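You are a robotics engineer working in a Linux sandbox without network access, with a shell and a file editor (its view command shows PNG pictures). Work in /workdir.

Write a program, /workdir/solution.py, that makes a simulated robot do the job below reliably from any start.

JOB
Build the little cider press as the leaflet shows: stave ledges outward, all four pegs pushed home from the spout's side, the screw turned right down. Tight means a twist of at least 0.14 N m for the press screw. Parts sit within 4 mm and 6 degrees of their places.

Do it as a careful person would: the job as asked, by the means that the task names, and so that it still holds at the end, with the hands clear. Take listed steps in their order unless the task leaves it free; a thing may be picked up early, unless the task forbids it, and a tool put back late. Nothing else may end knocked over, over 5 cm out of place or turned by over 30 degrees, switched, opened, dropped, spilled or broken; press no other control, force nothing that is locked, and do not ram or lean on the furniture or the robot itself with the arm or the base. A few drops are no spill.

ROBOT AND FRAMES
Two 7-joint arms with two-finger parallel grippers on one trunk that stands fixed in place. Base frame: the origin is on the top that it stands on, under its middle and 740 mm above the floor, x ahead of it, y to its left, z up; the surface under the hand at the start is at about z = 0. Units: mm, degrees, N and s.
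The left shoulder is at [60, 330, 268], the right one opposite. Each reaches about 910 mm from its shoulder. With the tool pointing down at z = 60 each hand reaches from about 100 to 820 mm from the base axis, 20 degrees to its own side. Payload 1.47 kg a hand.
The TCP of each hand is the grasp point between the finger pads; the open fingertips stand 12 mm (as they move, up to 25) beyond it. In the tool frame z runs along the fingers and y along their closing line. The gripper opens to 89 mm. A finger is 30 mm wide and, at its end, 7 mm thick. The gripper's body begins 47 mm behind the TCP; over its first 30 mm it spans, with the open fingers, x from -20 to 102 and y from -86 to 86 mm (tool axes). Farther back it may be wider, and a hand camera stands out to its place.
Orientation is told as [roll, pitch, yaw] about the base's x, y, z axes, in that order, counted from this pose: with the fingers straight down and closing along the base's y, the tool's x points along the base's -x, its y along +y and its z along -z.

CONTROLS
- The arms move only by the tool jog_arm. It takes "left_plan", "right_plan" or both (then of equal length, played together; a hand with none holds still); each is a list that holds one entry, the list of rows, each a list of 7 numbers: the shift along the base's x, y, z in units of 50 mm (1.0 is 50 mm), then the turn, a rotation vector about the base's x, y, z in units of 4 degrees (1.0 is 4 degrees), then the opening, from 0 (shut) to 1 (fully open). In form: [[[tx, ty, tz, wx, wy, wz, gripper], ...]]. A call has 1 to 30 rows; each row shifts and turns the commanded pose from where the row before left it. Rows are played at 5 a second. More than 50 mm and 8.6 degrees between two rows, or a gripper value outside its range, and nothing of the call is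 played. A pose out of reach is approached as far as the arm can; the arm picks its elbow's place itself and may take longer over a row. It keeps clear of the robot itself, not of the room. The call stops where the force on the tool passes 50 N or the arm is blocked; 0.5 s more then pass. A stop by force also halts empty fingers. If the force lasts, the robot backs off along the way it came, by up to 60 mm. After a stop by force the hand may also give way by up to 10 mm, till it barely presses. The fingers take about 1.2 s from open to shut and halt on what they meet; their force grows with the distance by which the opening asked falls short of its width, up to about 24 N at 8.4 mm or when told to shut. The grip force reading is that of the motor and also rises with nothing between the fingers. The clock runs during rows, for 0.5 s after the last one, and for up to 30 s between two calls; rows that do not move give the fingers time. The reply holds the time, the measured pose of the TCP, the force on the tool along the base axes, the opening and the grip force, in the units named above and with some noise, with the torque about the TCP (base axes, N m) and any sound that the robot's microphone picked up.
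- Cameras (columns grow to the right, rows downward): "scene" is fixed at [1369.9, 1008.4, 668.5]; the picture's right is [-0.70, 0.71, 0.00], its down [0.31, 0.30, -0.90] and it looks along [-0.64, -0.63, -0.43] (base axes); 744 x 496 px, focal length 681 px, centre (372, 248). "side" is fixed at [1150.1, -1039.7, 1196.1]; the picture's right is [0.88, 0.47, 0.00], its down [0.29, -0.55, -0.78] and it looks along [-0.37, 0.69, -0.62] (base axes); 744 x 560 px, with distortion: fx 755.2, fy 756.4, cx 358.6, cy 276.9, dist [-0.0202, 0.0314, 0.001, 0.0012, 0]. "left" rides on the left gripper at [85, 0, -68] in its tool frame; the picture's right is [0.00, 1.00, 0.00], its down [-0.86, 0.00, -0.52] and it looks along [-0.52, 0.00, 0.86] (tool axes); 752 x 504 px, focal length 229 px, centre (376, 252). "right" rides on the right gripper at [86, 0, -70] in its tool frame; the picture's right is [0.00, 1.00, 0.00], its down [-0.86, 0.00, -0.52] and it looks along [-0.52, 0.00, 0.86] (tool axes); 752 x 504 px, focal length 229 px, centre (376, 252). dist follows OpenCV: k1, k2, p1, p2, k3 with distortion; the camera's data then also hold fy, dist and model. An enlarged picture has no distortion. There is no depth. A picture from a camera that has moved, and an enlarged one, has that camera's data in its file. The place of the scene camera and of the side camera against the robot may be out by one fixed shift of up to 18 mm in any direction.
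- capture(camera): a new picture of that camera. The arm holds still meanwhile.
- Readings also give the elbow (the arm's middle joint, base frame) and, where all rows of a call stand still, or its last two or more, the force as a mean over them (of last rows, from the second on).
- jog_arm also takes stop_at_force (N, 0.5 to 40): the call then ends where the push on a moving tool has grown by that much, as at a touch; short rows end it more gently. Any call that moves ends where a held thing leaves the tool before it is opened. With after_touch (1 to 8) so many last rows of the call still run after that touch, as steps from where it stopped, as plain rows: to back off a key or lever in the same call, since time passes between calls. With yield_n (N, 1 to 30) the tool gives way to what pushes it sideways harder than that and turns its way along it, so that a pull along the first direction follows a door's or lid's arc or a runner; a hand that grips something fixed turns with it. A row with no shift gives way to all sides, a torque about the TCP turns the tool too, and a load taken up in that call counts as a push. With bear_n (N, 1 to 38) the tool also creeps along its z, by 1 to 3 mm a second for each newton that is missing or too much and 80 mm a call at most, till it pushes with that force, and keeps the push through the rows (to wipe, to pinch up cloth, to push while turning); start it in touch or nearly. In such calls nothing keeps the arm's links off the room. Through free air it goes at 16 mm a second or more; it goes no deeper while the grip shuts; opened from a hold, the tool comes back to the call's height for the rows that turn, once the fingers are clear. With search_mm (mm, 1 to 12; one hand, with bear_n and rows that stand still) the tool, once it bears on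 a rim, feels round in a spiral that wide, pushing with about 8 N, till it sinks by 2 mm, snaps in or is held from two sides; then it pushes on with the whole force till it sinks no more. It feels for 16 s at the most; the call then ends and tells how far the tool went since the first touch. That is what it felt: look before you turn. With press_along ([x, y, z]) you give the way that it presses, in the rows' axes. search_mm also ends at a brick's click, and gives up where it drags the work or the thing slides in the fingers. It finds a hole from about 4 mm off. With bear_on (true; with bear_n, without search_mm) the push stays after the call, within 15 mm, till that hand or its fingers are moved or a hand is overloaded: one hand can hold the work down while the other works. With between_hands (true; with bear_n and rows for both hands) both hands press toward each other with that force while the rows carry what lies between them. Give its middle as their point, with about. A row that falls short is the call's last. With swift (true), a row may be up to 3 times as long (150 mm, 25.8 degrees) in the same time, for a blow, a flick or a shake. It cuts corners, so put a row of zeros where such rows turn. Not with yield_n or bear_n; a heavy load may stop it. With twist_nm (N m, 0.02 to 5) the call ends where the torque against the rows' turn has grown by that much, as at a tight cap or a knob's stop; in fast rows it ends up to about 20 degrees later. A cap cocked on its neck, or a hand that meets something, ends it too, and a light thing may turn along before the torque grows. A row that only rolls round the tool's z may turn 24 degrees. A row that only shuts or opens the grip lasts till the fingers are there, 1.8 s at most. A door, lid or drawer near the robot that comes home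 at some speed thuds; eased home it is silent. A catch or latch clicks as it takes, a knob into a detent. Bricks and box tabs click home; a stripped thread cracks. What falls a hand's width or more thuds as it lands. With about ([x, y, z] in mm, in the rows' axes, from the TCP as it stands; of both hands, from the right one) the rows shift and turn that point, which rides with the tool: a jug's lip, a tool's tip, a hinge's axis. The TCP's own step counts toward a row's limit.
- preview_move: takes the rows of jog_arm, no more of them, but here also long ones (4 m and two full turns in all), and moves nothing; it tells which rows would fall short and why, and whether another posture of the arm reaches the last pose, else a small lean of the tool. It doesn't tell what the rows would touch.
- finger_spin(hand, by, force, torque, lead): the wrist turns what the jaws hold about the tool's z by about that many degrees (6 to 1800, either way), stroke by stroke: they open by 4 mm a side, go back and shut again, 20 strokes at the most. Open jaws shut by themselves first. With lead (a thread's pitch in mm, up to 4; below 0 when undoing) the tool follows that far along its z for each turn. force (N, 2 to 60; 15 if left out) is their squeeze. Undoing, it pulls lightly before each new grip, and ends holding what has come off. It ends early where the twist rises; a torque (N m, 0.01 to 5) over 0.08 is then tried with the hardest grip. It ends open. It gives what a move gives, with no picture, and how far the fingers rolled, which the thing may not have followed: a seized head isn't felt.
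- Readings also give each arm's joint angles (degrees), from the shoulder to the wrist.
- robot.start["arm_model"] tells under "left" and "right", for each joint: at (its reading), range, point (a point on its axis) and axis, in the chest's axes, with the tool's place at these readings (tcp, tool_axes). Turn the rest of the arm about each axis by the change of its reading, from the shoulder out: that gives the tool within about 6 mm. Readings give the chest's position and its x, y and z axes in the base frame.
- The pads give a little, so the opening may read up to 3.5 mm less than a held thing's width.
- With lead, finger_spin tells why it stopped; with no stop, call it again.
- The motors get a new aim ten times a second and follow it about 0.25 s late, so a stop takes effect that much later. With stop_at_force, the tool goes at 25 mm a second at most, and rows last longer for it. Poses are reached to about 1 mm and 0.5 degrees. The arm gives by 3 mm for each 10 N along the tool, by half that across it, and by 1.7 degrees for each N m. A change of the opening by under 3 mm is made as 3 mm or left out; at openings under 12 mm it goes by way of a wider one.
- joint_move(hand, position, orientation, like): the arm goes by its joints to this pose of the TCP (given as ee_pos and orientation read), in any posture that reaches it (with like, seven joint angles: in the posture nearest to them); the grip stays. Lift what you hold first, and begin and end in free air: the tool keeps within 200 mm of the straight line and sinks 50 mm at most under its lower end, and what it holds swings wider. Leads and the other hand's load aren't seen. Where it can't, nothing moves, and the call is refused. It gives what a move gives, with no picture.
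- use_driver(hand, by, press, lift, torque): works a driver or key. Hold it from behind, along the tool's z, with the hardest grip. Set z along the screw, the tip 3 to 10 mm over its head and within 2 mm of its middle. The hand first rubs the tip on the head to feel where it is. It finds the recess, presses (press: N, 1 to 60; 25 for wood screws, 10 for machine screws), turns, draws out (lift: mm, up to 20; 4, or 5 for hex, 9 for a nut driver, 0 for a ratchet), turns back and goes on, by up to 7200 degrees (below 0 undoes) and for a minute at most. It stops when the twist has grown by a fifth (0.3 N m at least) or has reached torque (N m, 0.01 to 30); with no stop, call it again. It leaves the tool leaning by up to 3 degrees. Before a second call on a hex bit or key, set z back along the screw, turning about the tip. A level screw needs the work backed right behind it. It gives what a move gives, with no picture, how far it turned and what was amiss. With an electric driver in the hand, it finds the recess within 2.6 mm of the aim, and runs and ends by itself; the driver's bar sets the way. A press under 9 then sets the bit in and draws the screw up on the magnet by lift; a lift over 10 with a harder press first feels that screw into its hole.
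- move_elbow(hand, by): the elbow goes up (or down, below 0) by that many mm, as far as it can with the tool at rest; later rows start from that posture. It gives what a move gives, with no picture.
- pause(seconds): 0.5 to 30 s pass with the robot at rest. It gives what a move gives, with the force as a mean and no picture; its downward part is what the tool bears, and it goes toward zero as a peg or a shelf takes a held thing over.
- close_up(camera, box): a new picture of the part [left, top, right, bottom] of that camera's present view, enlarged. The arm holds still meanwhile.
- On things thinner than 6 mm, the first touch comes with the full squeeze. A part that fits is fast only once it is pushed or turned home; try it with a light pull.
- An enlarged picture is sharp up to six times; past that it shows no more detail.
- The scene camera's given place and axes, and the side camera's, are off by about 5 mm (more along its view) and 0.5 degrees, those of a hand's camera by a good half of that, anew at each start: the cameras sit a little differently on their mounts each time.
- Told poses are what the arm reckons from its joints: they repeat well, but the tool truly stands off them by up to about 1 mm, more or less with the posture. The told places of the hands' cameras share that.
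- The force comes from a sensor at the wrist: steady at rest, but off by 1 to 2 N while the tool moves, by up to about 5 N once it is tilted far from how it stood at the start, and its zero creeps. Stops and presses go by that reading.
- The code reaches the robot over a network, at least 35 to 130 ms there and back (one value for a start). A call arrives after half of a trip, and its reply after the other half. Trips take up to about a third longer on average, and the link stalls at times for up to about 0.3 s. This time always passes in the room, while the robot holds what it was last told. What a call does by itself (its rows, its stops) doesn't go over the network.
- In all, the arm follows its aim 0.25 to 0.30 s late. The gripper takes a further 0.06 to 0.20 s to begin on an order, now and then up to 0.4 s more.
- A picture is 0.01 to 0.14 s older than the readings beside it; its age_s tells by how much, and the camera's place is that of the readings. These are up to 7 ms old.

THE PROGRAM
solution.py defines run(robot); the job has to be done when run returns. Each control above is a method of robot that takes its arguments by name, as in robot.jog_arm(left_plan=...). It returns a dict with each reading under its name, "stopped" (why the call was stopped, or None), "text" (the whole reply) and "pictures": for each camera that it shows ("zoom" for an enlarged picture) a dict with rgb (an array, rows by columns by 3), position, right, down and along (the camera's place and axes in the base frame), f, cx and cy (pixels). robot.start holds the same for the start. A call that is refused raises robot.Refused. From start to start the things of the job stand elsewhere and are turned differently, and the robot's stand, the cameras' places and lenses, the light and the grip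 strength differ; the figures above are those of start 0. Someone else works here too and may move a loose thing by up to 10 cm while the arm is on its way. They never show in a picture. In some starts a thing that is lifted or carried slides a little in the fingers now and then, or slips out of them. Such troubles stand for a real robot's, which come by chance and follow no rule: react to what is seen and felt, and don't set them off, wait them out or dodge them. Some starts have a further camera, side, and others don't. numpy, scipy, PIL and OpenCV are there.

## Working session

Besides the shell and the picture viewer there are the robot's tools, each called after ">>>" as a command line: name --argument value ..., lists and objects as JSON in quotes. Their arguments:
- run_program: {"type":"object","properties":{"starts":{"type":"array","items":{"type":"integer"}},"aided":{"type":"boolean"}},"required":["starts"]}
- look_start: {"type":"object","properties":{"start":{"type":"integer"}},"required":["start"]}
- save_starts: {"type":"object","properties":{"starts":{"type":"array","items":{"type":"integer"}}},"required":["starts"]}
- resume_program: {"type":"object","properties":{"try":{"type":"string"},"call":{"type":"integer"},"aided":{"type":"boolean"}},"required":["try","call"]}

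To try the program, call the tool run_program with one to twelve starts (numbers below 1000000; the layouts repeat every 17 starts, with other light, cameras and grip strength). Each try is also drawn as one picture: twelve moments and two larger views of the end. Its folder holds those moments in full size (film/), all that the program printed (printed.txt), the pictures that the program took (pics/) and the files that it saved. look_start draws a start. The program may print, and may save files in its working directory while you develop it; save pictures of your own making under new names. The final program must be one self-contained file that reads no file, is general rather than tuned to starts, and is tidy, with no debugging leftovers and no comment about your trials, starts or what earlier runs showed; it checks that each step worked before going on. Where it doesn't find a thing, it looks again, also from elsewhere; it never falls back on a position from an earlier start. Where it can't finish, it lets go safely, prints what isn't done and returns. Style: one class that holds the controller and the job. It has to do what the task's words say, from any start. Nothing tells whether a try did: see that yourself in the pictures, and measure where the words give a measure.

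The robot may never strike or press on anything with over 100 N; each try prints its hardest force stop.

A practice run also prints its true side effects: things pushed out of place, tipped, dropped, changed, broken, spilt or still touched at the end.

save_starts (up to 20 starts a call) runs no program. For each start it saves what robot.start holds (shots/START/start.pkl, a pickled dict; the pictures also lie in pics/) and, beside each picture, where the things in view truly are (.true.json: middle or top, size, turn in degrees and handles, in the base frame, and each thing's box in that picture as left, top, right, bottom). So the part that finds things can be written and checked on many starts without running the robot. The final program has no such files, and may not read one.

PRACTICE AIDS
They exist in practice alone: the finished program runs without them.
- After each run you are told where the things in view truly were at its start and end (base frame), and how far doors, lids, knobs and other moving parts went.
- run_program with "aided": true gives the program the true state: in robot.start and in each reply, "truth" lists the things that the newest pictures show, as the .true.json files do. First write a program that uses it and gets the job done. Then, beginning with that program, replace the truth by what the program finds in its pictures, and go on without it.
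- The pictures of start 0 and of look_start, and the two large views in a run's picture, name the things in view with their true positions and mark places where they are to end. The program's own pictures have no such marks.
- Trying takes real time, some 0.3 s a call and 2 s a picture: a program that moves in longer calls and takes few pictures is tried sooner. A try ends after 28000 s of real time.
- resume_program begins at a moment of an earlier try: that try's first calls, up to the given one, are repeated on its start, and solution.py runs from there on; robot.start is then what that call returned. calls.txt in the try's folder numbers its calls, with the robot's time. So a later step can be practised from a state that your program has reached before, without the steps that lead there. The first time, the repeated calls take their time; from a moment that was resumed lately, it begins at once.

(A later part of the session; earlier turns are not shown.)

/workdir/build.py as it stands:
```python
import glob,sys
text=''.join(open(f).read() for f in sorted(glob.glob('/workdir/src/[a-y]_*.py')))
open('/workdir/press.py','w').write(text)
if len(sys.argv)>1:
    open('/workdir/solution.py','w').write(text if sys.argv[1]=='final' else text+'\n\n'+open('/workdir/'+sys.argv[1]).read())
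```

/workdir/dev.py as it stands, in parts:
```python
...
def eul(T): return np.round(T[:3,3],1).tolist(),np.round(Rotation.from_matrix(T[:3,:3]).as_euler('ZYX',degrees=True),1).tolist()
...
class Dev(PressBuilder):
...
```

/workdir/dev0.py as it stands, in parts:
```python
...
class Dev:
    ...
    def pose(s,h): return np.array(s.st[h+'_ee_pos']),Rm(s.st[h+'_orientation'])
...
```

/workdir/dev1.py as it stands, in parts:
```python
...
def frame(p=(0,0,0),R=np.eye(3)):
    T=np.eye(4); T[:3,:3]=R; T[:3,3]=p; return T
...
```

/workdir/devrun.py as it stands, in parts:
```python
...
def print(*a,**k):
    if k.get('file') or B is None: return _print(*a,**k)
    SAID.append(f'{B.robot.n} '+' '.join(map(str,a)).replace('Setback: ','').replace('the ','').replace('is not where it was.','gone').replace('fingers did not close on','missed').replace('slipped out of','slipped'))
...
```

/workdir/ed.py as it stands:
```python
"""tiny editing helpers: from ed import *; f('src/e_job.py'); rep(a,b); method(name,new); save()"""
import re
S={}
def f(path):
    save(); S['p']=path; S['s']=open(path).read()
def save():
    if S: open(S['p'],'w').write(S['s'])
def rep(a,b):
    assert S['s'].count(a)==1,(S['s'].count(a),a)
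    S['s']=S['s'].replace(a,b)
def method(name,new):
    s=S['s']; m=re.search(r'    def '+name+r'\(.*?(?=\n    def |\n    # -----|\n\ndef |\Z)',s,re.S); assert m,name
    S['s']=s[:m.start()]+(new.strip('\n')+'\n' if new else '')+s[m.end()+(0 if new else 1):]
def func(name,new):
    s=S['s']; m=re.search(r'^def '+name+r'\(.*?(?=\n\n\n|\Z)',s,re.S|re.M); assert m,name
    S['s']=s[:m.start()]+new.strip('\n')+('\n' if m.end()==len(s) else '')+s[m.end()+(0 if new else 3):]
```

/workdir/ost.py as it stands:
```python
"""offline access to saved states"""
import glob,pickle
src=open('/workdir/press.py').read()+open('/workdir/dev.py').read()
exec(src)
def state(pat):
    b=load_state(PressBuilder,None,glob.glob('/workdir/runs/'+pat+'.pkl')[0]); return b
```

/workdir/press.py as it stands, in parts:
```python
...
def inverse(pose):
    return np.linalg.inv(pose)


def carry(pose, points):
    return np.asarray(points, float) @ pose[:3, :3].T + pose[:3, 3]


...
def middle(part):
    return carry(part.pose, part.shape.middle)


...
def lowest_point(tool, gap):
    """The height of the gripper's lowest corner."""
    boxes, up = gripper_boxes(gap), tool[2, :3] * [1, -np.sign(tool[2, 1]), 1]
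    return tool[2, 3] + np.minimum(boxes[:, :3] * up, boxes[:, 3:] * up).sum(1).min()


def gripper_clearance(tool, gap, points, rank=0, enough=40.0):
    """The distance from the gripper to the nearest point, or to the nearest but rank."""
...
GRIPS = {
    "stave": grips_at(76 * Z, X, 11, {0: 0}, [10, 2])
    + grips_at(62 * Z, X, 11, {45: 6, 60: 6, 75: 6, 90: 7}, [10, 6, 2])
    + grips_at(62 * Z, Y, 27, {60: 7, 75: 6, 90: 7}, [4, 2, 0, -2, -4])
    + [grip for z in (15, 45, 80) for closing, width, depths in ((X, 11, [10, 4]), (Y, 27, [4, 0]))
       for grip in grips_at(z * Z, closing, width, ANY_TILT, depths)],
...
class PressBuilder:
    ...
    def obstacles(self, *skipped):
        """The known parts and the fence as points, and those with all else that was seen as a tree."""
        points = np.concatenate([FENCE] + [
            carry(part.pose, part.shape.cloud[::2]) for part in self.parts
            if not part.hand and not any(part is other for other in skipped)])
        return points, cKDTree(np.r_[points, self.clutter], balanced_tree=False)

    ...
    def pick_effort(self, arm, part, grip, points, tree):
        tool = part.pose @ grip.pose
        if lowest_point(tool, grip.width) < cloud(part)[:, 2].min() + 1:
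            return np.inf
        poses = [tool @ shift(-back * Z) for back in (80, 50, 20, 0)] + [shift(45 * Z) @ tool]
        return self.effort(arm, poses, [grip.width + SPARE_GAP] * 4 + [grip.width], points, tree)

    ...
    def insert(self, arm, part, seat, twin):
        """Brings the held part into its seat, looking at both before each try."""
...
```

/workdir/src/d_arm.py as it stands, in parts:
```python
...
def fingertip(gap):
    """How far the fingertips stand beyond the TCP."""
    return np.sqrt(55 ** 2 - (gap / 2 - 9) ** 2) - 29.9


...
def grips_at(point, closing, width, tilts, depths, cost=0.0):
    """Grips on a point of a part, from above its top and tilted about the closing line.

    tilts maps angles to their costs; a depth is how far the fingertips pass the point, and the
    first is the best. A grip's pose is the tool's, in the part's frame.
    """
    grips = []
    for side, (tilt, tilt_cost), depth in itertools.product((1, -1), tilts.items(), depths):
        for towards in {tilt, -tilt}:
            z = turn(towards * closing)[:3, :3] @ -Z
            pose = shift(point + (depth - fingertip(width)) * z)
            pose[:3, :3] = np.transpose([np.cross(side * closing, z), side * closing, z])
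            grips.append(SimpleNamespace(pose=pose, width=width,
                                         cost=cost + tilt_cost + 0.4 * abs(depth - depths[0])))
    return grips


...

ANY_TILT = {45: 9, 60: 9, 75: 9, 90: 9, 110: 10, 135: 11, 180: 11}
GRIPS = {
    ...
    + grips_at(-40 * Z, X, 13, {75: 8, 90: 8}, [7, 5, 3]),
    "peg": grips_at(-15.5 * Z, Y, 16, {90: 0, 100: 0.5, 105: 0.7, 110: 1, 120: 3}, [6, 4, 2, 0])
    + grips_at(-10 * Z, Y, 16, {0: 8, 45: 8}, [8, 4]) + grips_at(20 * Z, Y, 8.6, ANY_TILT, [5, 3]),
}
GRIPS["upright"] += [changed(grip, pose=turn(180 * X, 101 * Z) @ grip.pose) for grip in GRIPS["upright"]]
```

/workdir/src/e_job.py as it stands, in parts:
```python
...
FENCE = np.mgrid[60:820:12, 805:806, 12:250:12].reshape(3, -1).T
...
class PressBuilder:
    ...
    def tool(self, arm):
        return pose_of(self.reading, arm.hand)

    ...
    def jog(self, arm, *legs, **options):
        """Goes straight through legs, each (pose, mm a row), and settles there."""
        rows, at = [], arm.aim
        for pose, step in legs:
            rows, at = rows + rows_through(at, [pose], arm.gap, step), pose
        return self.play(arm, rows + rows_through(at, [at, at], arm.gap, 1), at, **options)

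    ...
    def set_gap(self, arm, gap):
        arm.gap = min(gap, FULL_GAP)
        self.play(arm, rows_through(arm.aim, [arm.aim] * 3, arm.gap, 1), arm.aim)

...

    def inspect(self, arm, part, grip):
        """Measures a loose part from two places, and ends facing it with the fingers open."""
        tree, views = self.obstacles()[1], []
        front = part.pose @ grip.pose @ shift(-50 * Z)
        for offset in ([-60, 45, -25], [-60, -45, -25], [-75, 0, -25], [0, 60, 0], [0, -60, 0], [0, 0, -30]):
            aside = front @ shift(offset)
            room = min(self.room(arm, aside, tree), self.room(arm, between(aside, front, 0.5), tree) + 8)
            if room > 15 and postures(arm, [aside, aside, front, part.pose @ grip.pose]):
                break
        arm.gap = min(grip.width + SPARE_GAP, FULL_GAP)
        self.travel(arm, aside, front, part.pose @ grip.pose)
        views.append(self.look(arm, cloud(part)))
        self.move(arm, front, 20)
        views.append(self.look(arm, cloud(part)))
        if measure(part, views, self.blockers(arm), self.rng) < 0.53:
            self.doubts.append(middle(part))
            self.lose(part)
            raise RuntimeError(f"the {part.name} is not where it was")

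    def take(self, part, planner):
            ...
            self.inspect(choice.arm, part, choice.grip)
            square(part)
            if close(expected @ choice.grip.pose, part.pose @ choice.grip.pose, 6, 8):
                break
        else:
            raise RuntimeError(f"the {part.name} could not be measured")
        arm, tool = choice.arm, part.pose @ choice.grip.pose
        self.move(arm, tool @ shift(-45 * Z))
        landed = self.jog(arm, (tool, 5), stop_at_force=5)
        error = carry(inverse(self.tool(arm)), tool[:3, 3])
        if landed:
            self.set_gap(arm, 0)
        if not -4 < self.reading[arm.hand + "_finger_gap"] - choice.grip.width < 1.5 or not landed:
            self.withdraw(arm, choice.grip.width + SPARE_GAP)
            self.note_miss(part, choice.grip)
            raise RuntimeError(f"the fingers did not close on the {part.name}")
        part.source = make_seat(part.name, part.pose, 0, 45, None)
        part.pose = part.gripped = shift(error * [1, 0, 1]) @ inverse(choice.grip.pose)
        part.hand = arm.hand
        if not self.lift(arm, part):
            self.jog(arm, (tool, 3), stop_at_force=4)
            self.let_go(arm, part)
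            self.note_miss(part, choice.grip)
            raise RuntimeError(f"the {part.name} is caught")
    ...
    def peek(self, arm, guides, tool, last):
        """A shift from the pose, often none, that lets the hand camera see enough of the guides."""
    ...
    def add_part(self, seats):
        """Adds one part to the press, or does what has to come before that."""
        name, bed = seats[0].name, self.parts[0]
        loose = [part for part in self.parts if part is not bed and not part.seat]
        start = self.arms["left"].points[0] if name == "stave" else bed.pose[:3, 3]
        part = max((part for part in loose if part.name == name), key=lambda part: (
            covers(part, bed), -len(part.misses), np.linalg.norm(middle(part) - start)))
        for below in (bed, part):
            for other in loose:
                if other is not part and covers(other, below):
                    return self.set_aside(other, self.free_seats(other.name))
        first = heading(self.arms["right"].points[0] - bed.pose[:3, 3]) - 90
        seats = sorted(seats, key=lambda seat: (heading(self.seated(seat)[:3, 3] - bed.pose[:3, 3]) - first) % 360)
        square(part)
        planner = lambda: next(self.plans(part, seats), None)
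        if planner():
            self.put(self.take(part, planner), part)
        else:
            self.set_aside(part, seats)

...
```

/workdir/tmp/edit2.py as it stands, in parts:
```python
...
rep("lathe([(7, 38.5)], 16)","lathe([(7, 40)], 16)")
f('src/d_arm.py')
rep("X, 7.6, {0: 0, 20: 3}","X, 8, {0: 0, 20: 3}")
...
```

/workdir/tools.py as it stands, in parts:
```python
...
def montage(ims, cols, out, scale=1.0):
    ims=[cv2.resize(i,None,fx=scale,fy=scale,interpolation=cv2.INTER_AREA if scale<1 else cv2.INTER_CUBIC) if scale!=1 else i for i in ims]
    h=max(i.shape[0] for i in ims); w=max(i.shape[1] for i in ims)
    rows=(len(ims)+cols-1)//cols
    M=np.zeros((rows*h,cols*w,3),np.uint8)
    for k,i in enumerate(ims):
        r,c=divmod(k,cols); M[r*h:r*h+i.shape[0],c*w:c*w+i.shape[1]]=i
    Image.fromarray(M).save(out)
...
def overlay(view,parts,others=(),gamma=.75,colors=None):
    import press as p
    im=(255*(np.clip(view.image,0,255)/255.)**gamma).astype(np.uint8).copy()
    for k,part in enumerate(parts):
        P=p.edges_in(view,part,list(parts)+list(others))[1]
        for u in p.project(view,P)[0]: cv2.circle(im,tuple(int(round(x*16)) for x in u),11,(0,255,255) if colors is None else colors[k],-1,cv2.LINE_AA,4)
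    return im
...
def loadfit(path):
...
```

```bash
cd /workdir && grep -h "^#" runs/029_start4/log.txt | sed -e 's/np.float64//g;s/, /,/g' | grep -A60 "EXC the fingers" | grep "inspect peg (\|EXC\|held\|sits [TF]" | cut -c1-170 | head -24; grep -h "^#" runs/029_start10/log.txt | sed -e 's/np.float64//g;s/, /,/g' | grep -B3 -A30 "EXC the fingers" | grep "inspect peg (\|EXC\|held\|sits [TF]" | cut -c1-170 | head -12
```

```text
# EXC the fingers did not close on the peg
# inspect peg ([611.0,442.7,22.8],[173.4,89.6,0.0]) left grip ([-19.1,-0.0,-15.5],[0.0,90.0,0.0]) 16
#  fit held peg [-0.23  0.22 -0.49 -0.04  0.03 -0.24] s0.62/0.63 2s
#  sits True short 17.9
#  sits True short 0.2
# inspect peg ([672.4,399.4,8.2],[-109.8,85.5,-180.0]) left grip ([-18.8,-0.0,-18.8],[0.0,80.0,0.0]) 16
# EXC the fingers did not close on the peg
# inspect peg ([672.3,399.3,8.2],[-109.9,85.5,-180.0]) left grip ([-25.1,-0.0,-15.5],[0.0,90.0,0.0]) 16
#  fit held peg [ 0.26  0.09 -1.12 -0.04  0.03 -0.16] s0.66/0.44 2s
#  sits True short 18.6
#  sits True short 0.3
#  fit held screw [ 0.5   0.33  0.24 -0.49 -0.27 -0.02] s0.72/0.61 3s
#  sits True short 15.9
#  sits True short 15.9
#  sits True short 14.5
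#  sits True short 13.0
#  sits True short 11.4
#  sits True short 10.2
#  sits True short 8.4
#  sits True short 6.7
#  sits True short 5.5
#  sits True short 4.0
#  sits True short 2.1
#  sits True short 0.9
# inspect peg ([667.7,490.9,6.8],[111.5,85.6,180.0]) left grip ([-18.4,-0.0,-20.4],[0.0,75.0,0.0]) 16
# EXC the fingers did not close on the peg
# inspect peg ([599.0,436.5,24.0],[0.1,89.8,-180.0]) left grip ([-20.4,-0.0,-21.0],[0.0,75.0,0.0]) 16
#  fit held peg [-0.13 -0.19  0.78  0.14 -0.28  0.28] s0.69/0.61 3s
#  sits True short 18.7
#  sits True short 0.5
#  fit held beam [ 0.07 -0.19  0.08 -0.38 -0.46  0.05] s0.52/0.58 32s
#  sits True short 0.3
# EXC the peg cannot be gripped
```

```bash
cd /workdir && ls runs/029_start10/fit046*; ls runs/029_start4/fit059*; cat > tmp/v1.py <<'E'
import sys; sys.path.insert(0,'/workdir')
from tools import *
from press import *
ims=[]
for f in ('029_start10/fit0466*','029_start4/fit0598*'):
    V,P,O=loadfit(f); ims+=[overlay(v,P,O) for v in V]
montage(ims,2,'tmp/m1.png',.7)
E
./p tmp/v1.py
```

```text
runs/029_start10/fit0461_sits.pkl
runs/029_start10/fit0466_inspect.pkl
runs/029_start4/fit0593_sits.pkl
runs/029_start4/fit0598_inspect.pkl
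```

View /workdir/tmp/m1.png

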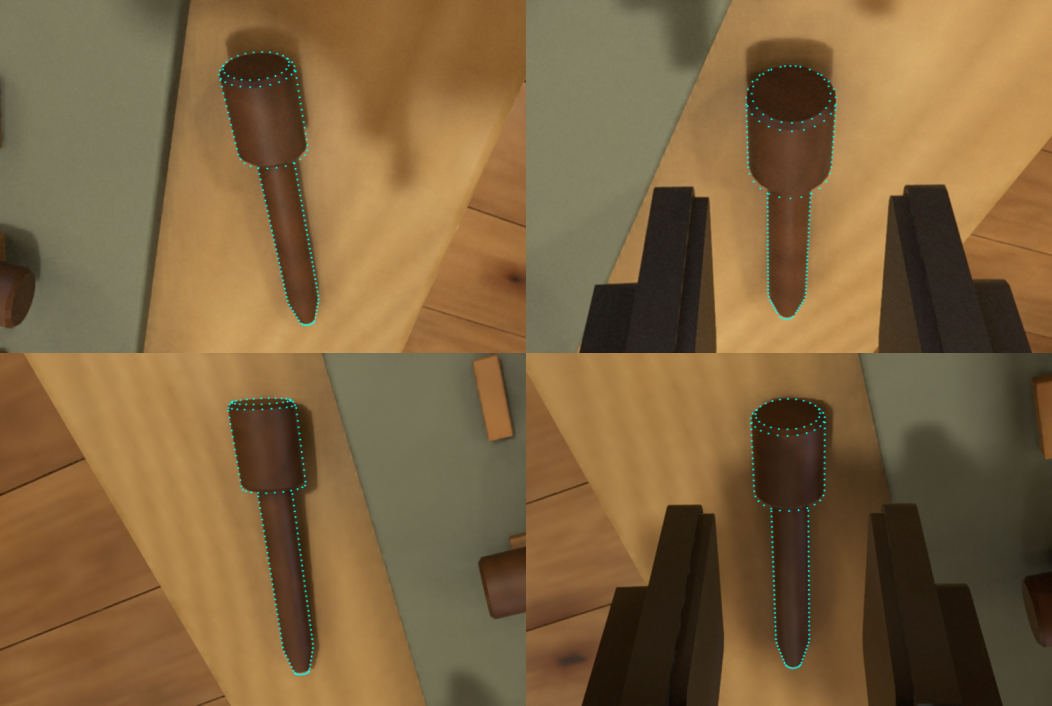

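```bash
cd /workdir && cat > tmp/e1.py <<'E'
import sys; sys.path.insert(0,'/workdir')
from ed import *
f('src/d_arm.py')
rep('''            grips.append(SimpleNamespace(pose=pose, width=width,
''','''            grips.append(SimpleNamespace(pose=pose, width=width, spare=depth - min(depths),
''')
rep('''first is the best. A grip's pose is the tool's, in the part's frame.''','''first is the best. A grip's pose is the tool's, in the part's frame; it may fall short by spare.''')
rep('''[6, 4, 2, 0])
''','''[6, 4, 2, 0])
    + grips_at(-10 * Z, Y, 16, {90: 7}, [-2.5])
''')
f('src/e_job.py')
rep('''        landed = self.jog(arm, (tool, 5), stop_at_force=5)
        error = carry(inverse(self.tool(arm)), tool[:3, 3])
        if landed:
            self.set_gap(arm, 0)
''','''        self.jog(arm, (tool, 5), stop_at_force=5)
        error = carry(inverse(self.tool(arm)), tool[:3, 3])
        landed = not self.reading["stopped"] or error[2] < choice.grip.spare + 0.5
        if landed:
            self.set_gap(arm, 0)
        else:
            self.note_touch(arm)
''')
rep('''    def inspect(self''','''    def note_touch(self, arm):
        """Remembers as an obstacle what the open fingertips came down on."""
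        ends = np.mgrid[-15:16:1.5, arm.gap / 2:arm.gap / 2 + 7:1.4, :1].reshape(3, -1).T + fingertip(arm.gap) * Z
        points = carry(self.tool(arm), np.r_[ends, ends * [1, -1, 1]])
        points[:, 2] = points[:, 2].min() - 1
        self.clutter = np.r_[self.clutter, points]

    def inspect(self''')
save()
E
./p tmp/e1.py; ./p build.py dev.py; ls runs/029_start10/state4[56]*; echo '{"state":"/workdir/runs/029_start10/state461.pkl","calls":90}' > cfg.json; sed -i 's/SimpleNamespace(\*\*{.home.:p/SimpleNamespace(**{"source":None,"home":p/' dev.py; ./p build.py dev.py; grep -n "^# *found\|survey" runs/029_start10/log.txt | grep -v stave | cut -c1-150 | head -20
```

```text
runs/029_start10/state451.pkl
runs/029_start10/state461.pkl
59:# survey 398 {}
60:#   found bed ([475.4, 181.9, 0.0], [90.6, -0.0, -0.0]) 0.74
61:#   found plate ([484.4, 454.0, 11.8], [-172.8, 0.1, 0.1]) 0.56
62:#   found beam ([494.0, 591.0, 11.5], [0.3, 0.5, 0.4]) 0.7
63:#   found upright ([319.1, 438.5, 2.1], [27.5, 0.2, -0.0]) 0.56
64:#   found upright ([313.5, 567.6, 3.0], [144.2, 0.0, 0.2]) 0.51
75:#   found hoop ([428.7, -178.5, 10.4], [84.4, -0.5, -0.1]) 0.55
76:#   found screw ([431.1, -48.3, 116.0], [84.4, 0.5, -0.2]) 0.53
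77:#   found peg ([667.7, 490.9, 6.8], [134.2, 85.2, -157.4]) 0.65
78:#   found peg ([599.0, 436.5, 24.0], [-88.4, 82.3, 91.5]) 0.55
79:#   found peg ([599.9, 520.7, 20.1], [80.2, 79.9, -99.8]) 0.52
80:#   found peg ([266.7, 76.6, 21.2], [-50.5, 81.2, 37.2]) 0.41
563:# survey_again [267.  60.  23.] new [('peg', ([273.0, 96.8, 30.6], [-136.7, 78.8, -47.7]), np.float64(0.41))] missing {} 19
574:# survey_again [273.  80.  33.] new [('peg', ([268.4, 60.2, 30.9], [95.9, 40.3, -16.1]), np.float64(0.39))] missing {} 17
585:# survey_again [263.  70.  43.] new [('peg', ([255.3, 46.9, 56.4], [72.5, 86.9, -17.2]), np.float64(0.39))] missing {} 21
596:# survey_again [255.  64.  57.] new [('peg', ([403.6, -44.6, 10.8], [-155.8, 80.2, 116.3]), np.float64(0.36))] missing {} 27
607:# survey_again [404. -28.   9.] new [] missing {'peg': 1} 28
614:# survey_again [300. -60.   0.] new [('peg', ([403.4, -48.5, 11.0], [-15.2, 86.4, 85.3]), np.float64(0.36))] missing {} 20
625:# survey_again [400. -65.  11.] new [] missing {'peg': 1} 41
632:# survey_again [300. -60.   0.] new [] missing {'peg': 1} 23
```

>>> resume_program --try "029_start10" --call 461

```text
start 10: the program ran to its end; ended at 965 s after 103 calls; force stops 0; side effects: none; picture: runs/030_start10/film.png
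truly, at the start (base frame, mm): press bed middle [487.0, 182.0, 36.0], turned 90.0 degrees; basket stave middle [602.0, -242.0, 58.0], turned -6.0 degrees; basket stave middle [607.0, -193.0, 58.0], turned -6.0 degrees; basket stave middle [612.0, -143.0, 58.0], turned -6.0 degrees; basket stave middle [617.0, -93.0, 58.0], turned -6.0 degrees; basket stave middle [623.0, -43.0, 58.0], turned -6.0 degrees; basket stave middle [530.0, -235.0, 58.0], turned -6.0 degrees; basket stave middle [536.0, -185.0, 58.0], turned -6.0 degrees; basket stave middle [541.0, -135.0, 58.0], turned -6.0 degrees; basket stave middle [546.0, -86.0, 58.0], turned -6.0 degrees; basket stave middle [551.0, -36.0, 58.0], turned -6.0 degrees; iron hoop middle [428.0, -179.0, 18.0], turned 84.0 degrees; pressing plate middle [485.0, 455.0, 62.0], turned 90.0 degrees; oak upright middle [320.0, 440.0, 101.0], turned -152.0 degrees; oak upright middle [314.0, 570.0, 101.0], turned 144.0 degrees; dark peg middle [661.0, 378.0, 13.0], turned -119.0 degrees
truly, at the end (base frame, mm): press bed middle [487.0, 182.0, 36.0], turned 90.0 degrees; basket stave middle [426.0, 198.0, 102.0], turned 163.0 degrees; basket stave middle [446.0, 140.0, 102.0], turned -126.0 degrees; basket stave middle [427.0, 165.0, 102.0], turned -161.0 degrees; basket stave middle [445.0, 224.0, 102.0], turned 127.0 degrees; basket stave middle [525.0, 197.0, 102.0], turned 18.0 degrees; basket stave middle [506.0, 140.0, 102.0], turned -53.0 degrees; basket stave middle [475.0, 130.0, 102.0], turned -90.0 degrees; basket stave middle [525.0, 165.0, 102.0], turned -18.0 degrees; basket stave middle [506.0, 224.0, 102.0], turned 54.0 degrees; basket stave middle [475.0, 233.0, 102.0], turned 90.0 degrees; iron hoop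 middle [476.0, 181.0, 142.0], turned -90.0 degrees; pressing plate middle [475.0, 181.0, 120.0], turned 8.0 degrees; oak upright middle [475.0, 299.0, 123.0], turned -90.0 degrees; oak upright middle [476.0, 63.0, 123.0], turned 90.0 degrees; dark peg middle [661.0, 378.0, 13.0], turned -119.0 degrees
470 missed peg.; 529 peg cannot be gripped.; 562 out of calls.; 564 Not done: upper pegs, screw.
placed 17 real 152
```

```bash
cd /workdir; grep -h "^#" runs/030_start10/log.txt | sed -e 's/np.float64//g;s/, /,/g' | grep -v "fit guide" | cut -c1-170 | head -40
```

```text
#state 461 ['peg']
# inspect peg ([667.7,490.9,6.8],[111.5,85.6,180.0]) left grip ([-18.4,-0.0,-20.4],[0.0,75.0,0.0]) 16
#  fit inspect peg [-2.26 -0.    0.81  0.07  0.25 -0.  ] s0.68/0.72
# EXC the fingers did not close on the peg
#state 470 ['peg']
# inspect peg ([599.0,436.5,24.0],[0.1,89.8,-180.0]) left grip ([-20.4,-0.0,-21.0],[0.0,75.0,0.0]) 16
#  fit inspect peg [ 1.06 -0.04 -0.42  0.02 -0.1  -0.  ] s0.71/0.71
# put peg left cost 1.5 [15]
#  fit held peg [-0.04 -0.14  0.33  0.1  -0.16  0.21] s0.68/0.56 1s
#  enter True [ 0.33 -0.25 -0.45  0.07 -0.24 -0.06]
#  fit sits peg [ 1.41  0.7  -0.85  0.29 -2.68 -0.01] s0.62/0.62
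#  sits True short 19.3
#state 494 ['peg']
#  fit sits peg [ 0.52  0.18 -0.53  0.33 -0.43 -0.  ] s0.58/0.60
#  sits True short 0.5
#state 503 ['peg']
# inspect beam ([494.0,591.0,11.5],[0.3,0.5,0.4]) left grip ([0.0,0.0,34.0],[0.0,0.0,180.0]) 48
#  fit inspect beam [ 0.5   0.28 -1.03 -0.49 -0.56 -0.11] s0.72/0.71
# put beam left cost 2.0 [16]
#  fit held beam [ 0.21 -0.18 -0.72 -0.12 -0.22 -0.  ] s0.52/0.61 9s
#  enter True [ 0.16  0.4   0.15 -0.05  0.27 -0.14]
#  fit sits beam [-0.3  -0.31  0.15  0.15 -0.26  0.06] s0.73/0.79
#  sits True short 0.3
#state 529 ['peg']
# 529 aside peg
# EXC the peg cannot be gripped
#state 529 ['peg']
# 540 survey_again [267.  60.  23.] new [] missing {'peg': 1} 14
# 551 survey_again [330. -60.   0.] new [] missing {'peg': 1} 15
# 562 survey_again [330. 230.   0.] new [] missing {'peg': 1} 19
# EXC out of calls
#state 562 ['peg']
#state 564 end
```

```bash
cd /workdir && cat > devx.py <<'E'
_w=Dev.work
def work(s):
    if not getattr(s,'hack',0):
        s.hack=1; s.parts=[p for p in s.parts if not(p.name=='peg' and middle(p)[0]<400)]
        for p in s.parts:
            if p.name=='peg' and not p.seat and middle(p)[0]<640: p.misses=[np.eye(4)]*3
        s.missing_parts=lambda:{}
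        s.__class__.missing_parts=lambda s:{}
        del s.missing_parts
    return _w(s)
Dev.work=work
E
echo '{"state":"/workdir/runs/029_start10/state461.pkl","calls":42}' > cfg.json
```

```text
(no output)
```

>>> resume_program --try "029_start10" --call 461

```text
start 10: the program ran to its end; ended at 886 s after 55 calls; force stops 0; side effects: none; picture: runs/031_start10/film.png
truly, at the start (base frame, mm): press bed middle [487.0, 182.0, 36.0], turned 90.0 degrees; basket stave middle [602.0, -242.0, 58.0], turned -6.0 degrees; basket stave middle [607.0, -193.0, 58.0], turned -6.0 degrees; basket stave middle [612.0, -143.0, 58.0], turned -6.0 degrees; basket stave middle [617.0, -93.0, 58.0], turned -6.0 degrees; basket stave middle [623.0, -43.0, 58.0], turned -6.0 degrees; basket stave middle [530.0, -235.0, 58.0], turned -6.0 degrees; basket stave middle [536.0, -185.0, 58.0], turned -6.0 degrees; basket stave middle [541.0, -135.0, 58.0], turned -6.0 degrees; basket stave middle [546.0, -86.0, 58.0], turned -6.0 degrees; basket stave middle [551.0, -36.0, 58.0], turned -6.0 degrees; iron hoop middle [428.0, -179.0, 18.0], turned 84.0 degrees; pressing plate middle [485.0, 455.0, 62.0], turned 90.0 degrees; oak upright middle [320.0, 440.0, 101.0], turned -152.0 degrees; oak upright middle [314.0, 570.0, 101.0], turned 144.0 degrees; dark peg middle [661.0, 378.0, 13.0], turned -119.0 degrees
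truly, at the end (base frame, mm): press bed middle [487.0, 182.0, 36.0], turned 90.0 degrees; basket stave middle [426.0, 198.0, 102.0], turned 163.0 degrees; basket stave middle [446.0, 140.0, 102.0], turned -126.0 degrees; basket stave middle [427.0, 165.0, 102.0], turned -161.0 degrees; basket stave middle [445.0, 224.0, 102.0], turned 127.0 degrees; basket stave middle [525.0, 197.0, 102.0], turned 18.0 degrees; basket stave middle [506.0, 140.0, 102.0], turned -53.0 degrees; basket stave middle [475.0, 130.0, 102.0], turned -90.0 degrees; basket stave middle [525.0, 165.0, 102.0], turned -18.0 degrees; basket stave middle [506.0, 224.0, 102.0], turned 54.0 degrees; basket stave middle [475.0, 233.0, 102.0], turned 90.0 degrees; iron hoop middle [476.0, 181.0, 142.0], turned -90.0 degrees; pressing plate middle [475.0, 181.0, 120.0], turned 8.0 degrees; oak upright middle [475.0, 299.0, 123.0], turned -90.0 degrees; oak upright middle [476.0, 64.0, 123.0], turned 90.0 degrees; dark peg middle [661.0, 378.0, 13.0], turned -119.0 degrees
470 missed peg.; 480 missed peg.; 489 missed peg.; 516 Not done: lower pegs, crossbeam, upper pegs, screw.
placed 16 real 75
```

```bash
cd /workdir && ./lg 031_start10 461 516 190 | grep -v "fit guide" | head -70
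```

```text
462 joint l 799.8 [719.5,483.6,111.2] [-0.2,-10.9,-68.5] F [0.1,-0.2,-0.3] T [0.03,0.04,0.0] g 44.3 
463 l 801.5 [719.4,483.5,111.2] [-0.1,-10.9,-68.6] F [0.12,-0.12,-0.17] T [0.03,0.04,0.0] g 23.6 
465 l 803.4 [657.6,516.9,76.2] [-0.1,-10.9,-68.5] F [-0.32,-0.03,-0.34] T [0.0,0.01,0.0] g 23.6 
# fit inspect peg [-1.92 0.05 1.22 0.05 0.1 -0. ] s0.69/0.74
467 l 804.9 [658.7,514.4,73.0] [-0.1,-10.9,-68.5] F [-0.05,-0.02,-0.17] T [0.0,0.03,0.0] g 23.6 
468 l 807.6 [661.3,507.9,37.7] [0.1,-10.6,-68.6] F [-0.6,-0.4,0.7] T [0.01,0.05,0.02] g 23.6 ["row 10: F
469 l 808.9 [661.4,508.2,37.7] [0.2,-10.6,-68.6] F [-0.37,-0.48,0.17] T [-0.01,0.02,0.02] g 23.6 
470 l 811.0 [657.9,516.4,86.4] [0.2,-10.6,-68.6] F [0.08,-0.19,-0.02] T [0.03,0.05,-0.01] g 23.6 
# EXC the fingers did not close on the peg
#state 470 ['peg']
# inspect peg ([668.3,489.7,8.7],[111.4,85.5,180.0]) left grip ([-24.7,-0.0,-19.9],[0.0,80.0,0.0]) 16
471 joint l 815.4 [722.5,474.1,116.2] [-0.1,-5.4,-68.6] F [0.1,0.0,-0.3] T [0.01,0.02,0.0] g 23.6 
472 l 817.5 [722.9,473.3,114.1] [-0.2,-5.4,-68.6] F [0.03,-0.04,-0.35] T [0.01,0.01,0.0] g 23.6 
474 l 819.5 [660.0,510.4,84.1] [-0.1,-5.4,-68.6] F [-0.04,-0.24,-0.31] T [0.08,0.03,0.0] g 23.6 
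# fit inspect peg [-1.83 0.22 -1.87 0.03 0.31 -0. ] s0.63/0.72
476 l 821.0 [659.3,511.5,81.0] [-0.1,-5.4,-68.6] F [0.05,-0.19,-0.36] T [0.06,0.0,0.0] g 23.6 
477 l 823.8 [661.7,508.1,36.7] [-0.1,-5.4,-68.6] F [-0.01,-0.11,0.24] T [0.05,-0.03,0.01] g 23.6 
478 l 825.7 [662.7,508.5,40.0] [0.1,-5.4,-68.7] F [-0.3,-0.08,3.29] T [0.0,-0.02,0.02] g 0.0 
479 l 827.7 [662.7,508.4,40.2] [0.1,-5.4,-68.7] F [-0.12,-0.14,-0.06] T [0.03,-0.03,0.02] g 23.9 
480 l 829.6 [659.3,512.0,86.5] [0.1,-5.4,-68.7] F [-0.3,-0.17,-0.33] T [0.05,-0.03,0.02] g 23.9 
# EXC the fingers did not close on the peg
#state 480 ['peg']
# inspect peg ([667.9,491.3,10.6],[111.4,85.2,180.0]) left grip ([-23.6,-0.0,-24.1],[0.0,70.0,0.0]) 16
481 joint l 833.6 [716.1,492.4,124.5] [-0.2,-15.1,-68.4] F [0.2,-0.1,-0.1] T [0.01,0.04,-0.01] g 23.9 
482 l 834.9 [715.8,492.6,124.0] [-0.2,-15.1,-68.4] F [-0.03,-0.03,-0.3] T [0.01,0.0,0.0] g 23.9 
484 l 836.9 [655.0,524.2,84.7] [-0.2,-15.1,-68.4] F [-0.25,0.0,-0.41] T [0.02,0.03,0.0] g 23.9 
# fit inspect peg [ 2.06 3.67 2.02 0.4 -0.27 0.01] s0.71/0.72
486 l 838.4 [659.6,522.7,77.2] [0.1,-15.6,-68.9] F [-0.04,-0.24,-0.29] T [0.01,0.0,0.01] g 23.9 
487 l 841.2 [663.7,512.5,38.5] [0.0,-15.6,-69.0] F [0.6,-0.7,0.6] T [0.04,-0.01,0.02] g 23.6 ["row 11: F
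488 l 842.4 [663.4,512.9,38.6] [0.0,-15.6,-68.9] F [0.25,-0.66,0.48] T [0.05,0.03,0.01] g 23.9 
489 l 844.7 [658.4,525.2,86.4] [0.0,-15.6,-68.9] F [-0.16,-0.25,-0.33] T [0.01,-0.01,0.01] g 23.9 
# EXC the fingers did not close on the peg
#state 489 ['peg']
# inspect peg ([672.0,491.0,8.4],[111.0,85.4,180.0]) left grip ([-24.7,-0.0,-19.9],[0.0,80.0,0.0]) 16
490 joint l 848.9 [727.2,475.0,115.1] [0.0,-5.6,-68.9] F [0.5,-0.3,-0.3] T [0.05,0.06,0.0] g 23.9 
491 l 850.2 [726.2,474.5,114.9] [0.0,-5.6,-68.9] F [-0.08,-0.19,-0.31] T [0.02,-0.03,-0.01] g 23.9 
493 l 852.2 [663.9,512.1,84.5] [0.0,-5.7,-68.9] F [-0.14,-0.2,-0.41] T [0.06,-0.01,0.0] g 23.9 
# fit inspect peg [-0.89 0.02 -0.88 0.03 0.29 -0. ] s0.67/0.72
495 l 853.6 [664.0,512.2,80.6] [-0.2,-5.2,-68.9] F [-0.14,-0.34,-0.34] T [0.1,-0.03,0.01] g 23.9 
496 l 856.5 [665.9,508.8,36.2] [-0.2,-5.2,-68.9] F [0.23,0.06,0.57] T [0.03,0.01,0.0] g 23.6 
497 l 858.4 [665.5,508.6,35.7] [-0.2,-5.2,-68.9] F [-0.02,-0.25,-0.09] T [0.07,-0.02,0.01] g 15.5 
498 l 860.2 [665.5,508.4,43.3] [-0.2,-5.2,-68.9] F [-0.1,-0.22,-0.35] T [0.06,0.01,0.01] g 15.5 
499 l 862.9 [666.2,508.7,80.9] [-0.2,-5.2,-68.9] F [-0.09,-0.45,-0.59] T [0.05,0.01,0.0] g 15.5 
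# put peg left cost 9.9 [15]
500 l 864.6 [665.9,508.8,119.7] [-0.1,-5.2,-68.9] F [-0.48,-0.42,-0.01] T [0.05,-0.02,0.0] g 15.5 
501 joint l 867.1 [588.6,299.0,120.2] [-0.3,-10.1,-179.7] F [0.3,-0.2,-0.4] T [0.05,0.04,0.01] g 15.5 
502 l 868.8 [588.2,300.2,61.4] [0.0,-10.0,-179.6] F [0.06,-0.25,-0.73] T [0.06,-0.01,0.0] g 15.5 
# fit held peg [-0.15 -0.03 -1.05 -0.01 -0.28 -0.14] s0.66/0.63 2s
506 l 871.0 [578.7,299.6,60.3] [0.0,-10.0,-179.6] F [-0.02,-0.45,-0.5] T [0.06,-0.01,-0.01] g 15.5 
508 l 872.6 [577.0,300.9,59.9] [0.0,-10.0,-179.6] F [0.04,-0.28,-0.44] T [0.06,0.03,0.0] g 15.5 
509 l 877.3 [537.5,299.6,60.0] [0.0,-10.0,-179.6] F [0.13,-0.07,-0.39] T [0.02,0.02,0.0] g 15.5 
# enter True [ 0.34 0.22 -0.26 -0.1 -0.24 0.06]
510 l 879.0 [537.6,299.6,59.9] [0.0,-10.0,-179.6] F [0.14,-0.09,-0.4] T [0.02,0.02,0.0] g 24.5 
511 l 880.8 [546.0,300.0,109.2] [0.0,-9.8,-179.6] F [-0.18,-0.28,-0.27] T [0.05,-0.01,-0.01] g 24.5 
# fit sits peg [ 1.35 0.26 -0.7 0.15 -2.19 -0.01] s0.60/0.62
# sits True short 19.0
#state 513 ['peg']
514 l 883.0 [545.6,300.0,149.9] [0.0,-9.8,-179.6] F [-0.26,-0.29,0.06] T [0.08,0.0,-0.01] g 24.5 
515 joint l 884.9 [329.8,520.4,380.5] [0.0,-0.1,-160.1] F [0.0,-0.3,-0.4] T [0.07,0.0,0.01] g 24.5 
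516 l 886.2 [329.8,520.3,379.8] [0.1,0.0,-160.1] F [-0.02,-0.37,-0.42] T [0.06,-0.04,0.01] g 24.5 
#state 516 end
```

```bash
cd /workdir && cat > tmp/e1.py <<'E'
import sys; sys.path.insert(0,'/workdir')
from ed import *
f('src/d_arm.py')
rep('''grips_at(-10 * Z, Y, 16, {90: 7}, [-2.5])''','''grips_at(-10 * Z, Y, 16, {90: LAST_RESORT}, [-2])''')
rep('''ANY_TILT =''','''LAST_RESORT = 16
ANY_TILT =''')
f('src/e_job.py')
rep('''        if planner():
''','''        if (choice := planner()) and choice.grip.cost < LAST_RESORT:
''')
save()
E
./p tmp/e1.py; ./p build.py dev.py; echo '{"state":"/workdir/runs/029_start10/state461.pkl","calls":60}' > cfg.json
```

```text
(no output)
```

>>> resume_program --try "029_start10" --call 461

```text
start 10: the program ran to its end; ended at 909 s after 64 calls; force stops 0; side effects: none; picture: runs/032_start10/film.png
truly, at the start (base frame, mm): press bed middle [487.0, 182.0, 36.0], turned 90.0 degrees; basket stave middle [602.0, -242.0, 58.0], turned -6.0 degrees; basket stave middle [607.0, -193.0, 58.0], turned -6.0 degrees; basket stave middle [612.0, -143.0, 58.0], turned -6.0 degrees; basket stave middle [617.0, -93.0, 58.0], turned -6.0 degrees; basket stave middle [623.0, -43.0, 58.0], turned -6.0 degrees; basket stave middle [530.0, -235.0, 58.0], turned -6.0 degrees; basket stave middle [536.0, -185.0, 58.0], turned -6.0 degrees; basket stave middle [541.0, -135.0, 58.0], turned -6.0 degrees; basket stave middle [546.0, -86.0, 58.0], turned -6.0 degrees; basket stave middle [551.0, -36.0, 58.0], turned -6.0 degrees; iron hoop middle [428.0, -179.0, 18.0], turned 84.0 degrees; pressing plate middle [485.0, 455.0, 62.0], turned 90.0 degrees; oak upright middle [320.0, 440.0, 101.0], turned -152.0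 degrees; oak upright middle [314.0, 570.0, 101.0], turned 144.0 degrees; dark peg middle [661.0, 378.0, 13.0], turned -119.0 degrees
truly, at the end (base frame, mm): press bed middle [487.0, 182.0, 36.0], turned 90.0 degrees; basket stave middle [426.0, 198.0, 102.0], turned 163.0 degrees; basket stave middle [446.0, 140.0, 102.0], turned -126.0 degrees; basket stave middle [427.0, 165.0, 102.0], turned -161.0 degrees; basket stave middle [445.0, 224.0, 102.0], turned 127.0 degrees; basket stave middle [525.0, 197.0, 102.0], turned 18.0 degrees; basket stave middle [506.0, 140.0, 102.0], turned -53.0 degrees; basket stave middle [475.0, 130.0, 102.0], turned -90.0 degrees; basket stave middle [525.0, 165.0, 102.0], turned -18.0 degrees; basket stave middle [506.0, 224.0, 102.0], turned 54.0 degrees; basket stave middle [475.0, 233.0, 102.0], turned 90.0 degrees; iron hoop middle [476.0, 181.0, 142.0], turned -90.0 degrees; pressing plate middle [475.0, 181.0, 120.0], turned 8.0 degrees; oak upright middle [475.0, 299.0, 123.0], turned -90.0 degrees; oak upright middle [476.0, 64.0, 123.0], turned 90.0 degrees; dark peg middle [661.0, 378.0, 13.0], turned -119.0 degrees
470 missed peg.; 480 missed peg.; 489 missed peg.; 525 Not done: crossbeam, upper pegs, screw.
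placed 16 real 94
```

```bash
cd /workdir && ./lg 032_start10 470 500 190 | grep -v "fit guide\|joint" | head -50
```

```text
470 l 812.5 [658.2,517.7,86.7] [-0.1,-10.7,-68.6] F [-0.12,-0.22,-0.02] T [0.02,0.01,0.0] g 23.6 
# EXC the fingers did not close on the peg
#state 470 ['peg']
# inspect peg ([668.2,489.7,8.6],[111.4,85.4,180.0]) left grip ([-24.7,-0.0,-19.9],[0.0,80.0,0.0]) 16
472 l 817.6 [722.5,473.7,115.1] [0.1,-5.4,-68.4] F [0.1,-0.24,-0.34] T [0.04,0.01,0.01] g 23.6 
474 l 819.6 [660.1,510.4,84.8] [0.1,-5.4,-68.4] F [-0.13,-0.06,-0.45] T [0.03,-0.02,0.0] g 23.6 
# fit inspect peg [-0.03 -0.11 -0.01 -0.02 0.11 -0. ] s0.70/0.74
476 l 821.1 [659.7,509.9,79.6] [0.1,-5.4,-68.4] F [0.11,-0.18,-0.33] T [0.04,0.04,0.0] g 23.6 
477 l 824.2 [662.5,506.1,36.7] [0.1,-5.3,-68.4] F [-0.34,0.23,2.2] T [0.08,0.03,0.01] g 23.6 
478 l 826.0 [664.2,506.5,40.3] [0.5,-5.3,-68.5] F [-0.61,0.0,6.12] T [0.06,-0.01,0.01] g 0.0 
479 l 828.5 [664.1,506.2,40.7] [0.5,-5.3,-68.5] F [-0.2,-0.21,-0.27] T [0.03,-0.02,0.01] g 23.9 
480 l 830.4 [659.9,510.1,84.2] [0.1,-5.5,-68.4] F [-0.38,-0.18,0.02] T [0.05,0.02,0.0] g 23.9 
# EXC the fingers did not close on the peg
#state 480 ['peg']
# inspect peg ([668.1,489.7,8.6],[111.4,85.3,180.0]) left grip ([-23.6,-0.0,-24.1],[0.0,70.0,0.0]) 16
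482 l 835.4 [715.6,490.6,122.5] [0.1,-15.4,-68.6] F [-0.1,-0.28,-0.31] T [0.02,-0.02,0.0] g 23.9 
484 l 837.3 [655.0,522.5,82.0] [0.1,-15.4,-68.6] F [-0.21,-0.21,-0.28] T [0.03,0.0,0.01] g 23.9 
# fit inspect peg [ 0.09 4.16 1. -0.29 0.13 0.04] s0.60/0.60
486 l 838.8 [660.0,521.5,77.1] [0.1,-15.4,-68.6] F [-0.05,-0.17,-0.32] T [0.04,-0.03,0.02] g 23.9 
487 l 842.0 [665.4,511.0,36.6] [0.2,-15.4,-68.6] F [0.85,-0.21,3.25] T [0.05,-0.02,0.0] g 23.6 ["row 12: F
488 l 843.2 [665.4,511.0,37.4] [0.2,-15.4,-68.6] F [0.73,-0.34,-0.22] T [0.04,-0.03,0.02] g 23.6 
489 l 845.3 [660.3,523.7,85.6] [0.1,-15.4,-68.6] F [-0.19,-0.25,-0.27] T [0.01,0.03,0.01] g 23.9 
# EXC the fingers did not close on the peg
#state 489 ['peg']
# inspect peg ([672.3,490.3,8.4],[111.7,85.2,180.0]) left grip ([-24.7,-0.0,-19.9],[0.0,80.0,0.0]) 16
491 l 850.9 [727.3,474.3,115.0] [-0.1,-5.3,-68.3] F [-0.09,-0.2,-0.13] T [0.03,-0.01,0.0] g 23.9 
493 l 853.1 [663.9,511.1,84.4] [-0.1,-5.3,-68.3] F [-0.17,-0.2,-0.37] T [0.03,-0.01,0.0] g 23.9 
# fit inspect peg [-0.21 0.28 -0.38 0.78 -0.1 0. ] s0.69/0.74
495 l 854.6 [664.2,511.2,79.9] [0.0,-5.3,-69.0] F [0.03,-0.31,-0.37] T [0.06,-0.02,0.0] g 23.9 
496 l 857.7 [666.2,506.8,36.2] [0.0,-5.3,-69.1] F [0.34,-0.64,1.84] T [0.04,0.03,0.02] g 23.9 
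497 l 859.6 [665.5,506.9,34.1] [0.0,-5.3,-69.1] F [0.02,-0.41,0.33] T [0.07,-0.02,-0.01] g 15.5 
498 l 861.5 [664.9,506.7,42.5] [0.0,-5.3,-69.1] F [-0.1,-0.21,-0.49] T [0.05,-0.02,0.01] g 15.5 
499 l 864.1 [665.6,507.0,79.5] [0.0,-5.3,-69.1] F [-0.09,-0.38,-0.58] T [0.08,-0.01,-0.01] g 15.5 
# put peg left cost 9.6 [15]
500 l 865.8 [665.6,507.6,119.8] [0.0,-5.3,-69.1] F [-0.32,-0.71,0.21] T [0.08,0.01,0.01] g 15.5 
```

```bash
cd /workdir && sed -i 's/points\[:, 2\] = points\[:, 2\].min() - 1/points[:, 2] = points[:, 2].min() + 1/' src/e_job.py && ./p build.py dev.py; echo '{"state":"/workdir/runs/029_start10/state461.pkl","calls":50}' > cfg.json
```

```text
(no output)
```

>>> resume_program --try "029_start10" --call 461

```text
start 10: the program ran to its end; ended at 892 s after 55 calls; force stops 0; side effects: none; picture: runs/033_start10/film.png
truly, at the start (base frame, mm): press bed middle [487.0, 182.0, 36.0], turned 90.0 degrees; basket stave middle [602.0, -242.0, 58.0], turned -6.0 degrees; basket stave middle [607.0, -193.0, 58.0], turned -6.0 degrees; basket stave middle [612.0, -143.0, 58.0], turned -6.0 degrees; basket stave middle [617.0, -93.0, 58.0], turned -6.0 degrees; basket stave middle [623.0, -43.0, 58.0], turned -6.0 degrees; basket stave middle [530.0, -235.0, 58.0], turned -6.0 degrees; basket stave middle [536.0, -185.0, 58.0], turned -6.0 degrees; basket stave middle [541.0, -135.0, 58.0], turned -6.0 degrees; basket stave middle [546.0, -86.0, 58.0], turned -6.0 degrees; basket stave middle [551.0, -36.0, 58.0], turned -6.0 degrees; iron hoop middle [428.0, -179.0, 18.0], turned 84.0 degrees; pressing plate middle [485.0, 455.0, 62.0], turned 90.0 degrees; oak upright middle [320.0, 440.0, 101.0], turned -152.0 degrees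; oak upright middle [314.0, 570.0, 101.0], turned 144.0 degrees; dark peg middle [661.0, 378.0, 13.0], turned -119.0 degrees
truly, at the end (base frame, mm): press bed middle [487.0, 182.0, 36.0], turned 90.0 degrees; basket stave middle [426.0, 198.0, 102.0], turned 163.0 degrees; basket stave middle [446.0, 140.0, 102.0], turned -126.0 degrees; basket stave middle [427.0, 165.0, 102.0], turned -161.0 degrees; basket stave middle [445.0, 224.0, 102.0], turned 127.0 degrees; basket stave middle [525.0, 197.0, 102.0], turned 18.0 degrees; basket stave middle [506.0, 140.0, 102.0], turned -53.0 degrees; basket stave middle [475.0, 130.0, 102.0], turned -90.0 degrees; basket stave middle [525.0, 165.0, 102.0], turned -18.0 degrees; basket stave middle [506.0, 224.0, 102.0], turned 54.0 degrees; basket stave middle [475.0, 233.0, 102.0], turned 90.0 degrees; iron hoop middle [476.0, 181.0, 142.0], turned -90.0 degrees; pressing plate middle [475.0, 181.0, 120.0], turned 8.0 degrees; oak upright middle [475.0, 299.0, 123.0], turned -90.0 degrees; oak upright middle [476.0, 64.0, 123.0], turned 90.0 degrees; dark peg middle [661.0, 378.0, 13.0], turned -119.0 degrees
470 missed peg.; 480 missed peg.; 490 missed peg.; 516 Not done: lower pegs, crossbeam, upper pegs, screw.
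placed 16 real 77
```

```bash
cd /workdir && grep -h "^#" runs/033_start10/log.txt | sed -e 's/np.float64//g;s/, /,/g' | grep -v "fit guide" | cut -c1-170 | head -40
```

```text
#state 461 ['peg']
# inspect peg ([667.7,490.9,6.8],[111.5,85.6,180.0]) left grip ([-18.4,-0.0,-20.4],[0.0,75.0,0.0]) 16
#  fit inspect peg [-1.8   0.02  1.16  0.04  0.16 -0.  ] s0.70/0.74
# EXC the fingers did not close on the peg
#state 470 ['peg']
# 470 aside peg
# inspect peg ([668.2,489.7,8.6],[111.4,85.4,180.0]) left grip ([-25.1,-0.0,-15.5],[0.0,90.0,0.0]) 16
#  fit inspect peg [-1.29 -0.11 -1.07 -0.1   0.28 -0.  ] s0.64/0.73
# EXC the fingers did not close on the peg
#state 480 ['peg']
# inspect peg ([667.8,490.6,9.9],[111.5,85.1,180.0]) left grip ([-24.7,-0.0,-19.9],[0.0,80.0,0.0]) 16
#  fit inspect peg [-0.06  3.7  -0.11  1.47  0.15  0.  ] s0.68/0.71
# EXC the fingers did not close on the peg
#state 490 ['peg']
# inspect peg ([671.2,492.0,10.0],[110.0,85.0,180.0]) left grip ([-23.6,-0.0,-24.1],[0.0,70.0,0.0]) 16
#  fit inspect peg [ 0.78  4.05  1.79 -0.96 -0.33  0.05] s0.71/0.72
# put peg left cost 6.8 [15]
#  fit held peg [ 1.55 -0.19 -0.44 -0.46 -0.22 -1.49] s0.64/0.63 3s
#  enter True [ 0.02  0.17 -0.2   0.07 -0.18 -0.01]
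#  fit sits peg [ 1.35  0.56  0.03  0.04 -2.44 -0.01] s0.61/0.60
#  sits True short 18.2
#state 514 ['peg']
#state 516 end
```

```bash
cd /workdir && cat > tmp/t2.py <<'E'
import sys; sys.path.insert(0,'/workdir')
from ost import *
b=state('033_start10/state470'); C=b.clutter[-210:]; print(C.min(0),C.max(0))
peg=[p for p in b.parts if p.name=='peg' and middle(p)[0]>640][0]
pts,tree=b.obstacles(peg)
for g in GRIPS['peg']:
    t=peg.pose@g.pose
    e=b.pick_effort(b.arms['left'],peg,g,pts,tree)
    if np.isfinite(e): print(eul(g.pose),g.width,round(g.cost,1),round(e,1),round(lowest_point(t,g.width+8),1),[round(gripper_clearance(t,g.width+8,b.clutter,r),1) for r in (3,25)])
E
./p tmp/t2.py | head -30
```

```text
[640.55 483.69  11.14] [684.09 523.99  11.14]
([-25.1, -0.0, -15.5], [0.0, 90.0, 0.0]) 16 2.4 3.5 9.7 [np.float64(-1.3), np.float64(-1.0)]
([-25.1, -0.0, -15.5], [180.0, -90.0, 0.0]) 16 2.4 3.5 9.7 [np.float64(-1.3), np.float64(-1.0)]
([-27.1, -0.0, -10.0], [0.0, 90.0, 0.0]) 16 16.0 2.0 11.2 [np.float64(0.5), np.float64(0.8)]
([-27.1, -0.0, -10.0], [180.0, -90.0, 0.0]) 16 16.0 2.0 11.2 [np.float64(0.5), np.float64(0.8)]
([-19.9, 0.0, 20.0], [0.0, 90.0, 0.0]) 8.6 9.0 0.7 1.6 [np.float64(4.7), np.float64(7.2)]
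([-21.9, 0.0, 20.0], [0.0, 90.0, 0.0]) 8.6 9.8 0.1 3.6 [np.float64(4.7), np.float64(7.2)]
([-19.9, 0.0, 20.0], [180.0, -90.0, 0.0]) 8.6 9.0 0.7 1.6 [np.float64(4.7), np.float64(7.2)]
([-21.9, 0.0, 20.0], [180.0, -90.0, 0.0]) 8.6 9.8 0.1 3.6 [np.float64(4.7), np.float64(7.2)]
```

```bash
cd /workdir && cat > tmp/e1.py <<'E'
import sys; sys.path.insert(0,'/workdir')
from ed import *
f('src/d_arm.py')
rep('''[6, 4, 2, 0])
    + grips_at(-10 * Z, Y, 16, {90: LAST_RESORT}, [-2])''','''[6, 4, 2.5])
    + grips_at(-10 * Z, Y, 16, {90: LAST_RESORT, 100: LAST_RESORT}, [0, -1.5])''')
save()
E
./p tmp/e1.py; ./p build.py dev.py; echo '{"state":"/workdir/runs/029_start10/state461.pkl","calls":50}' > cfg.json
```

```text
(no output)
```

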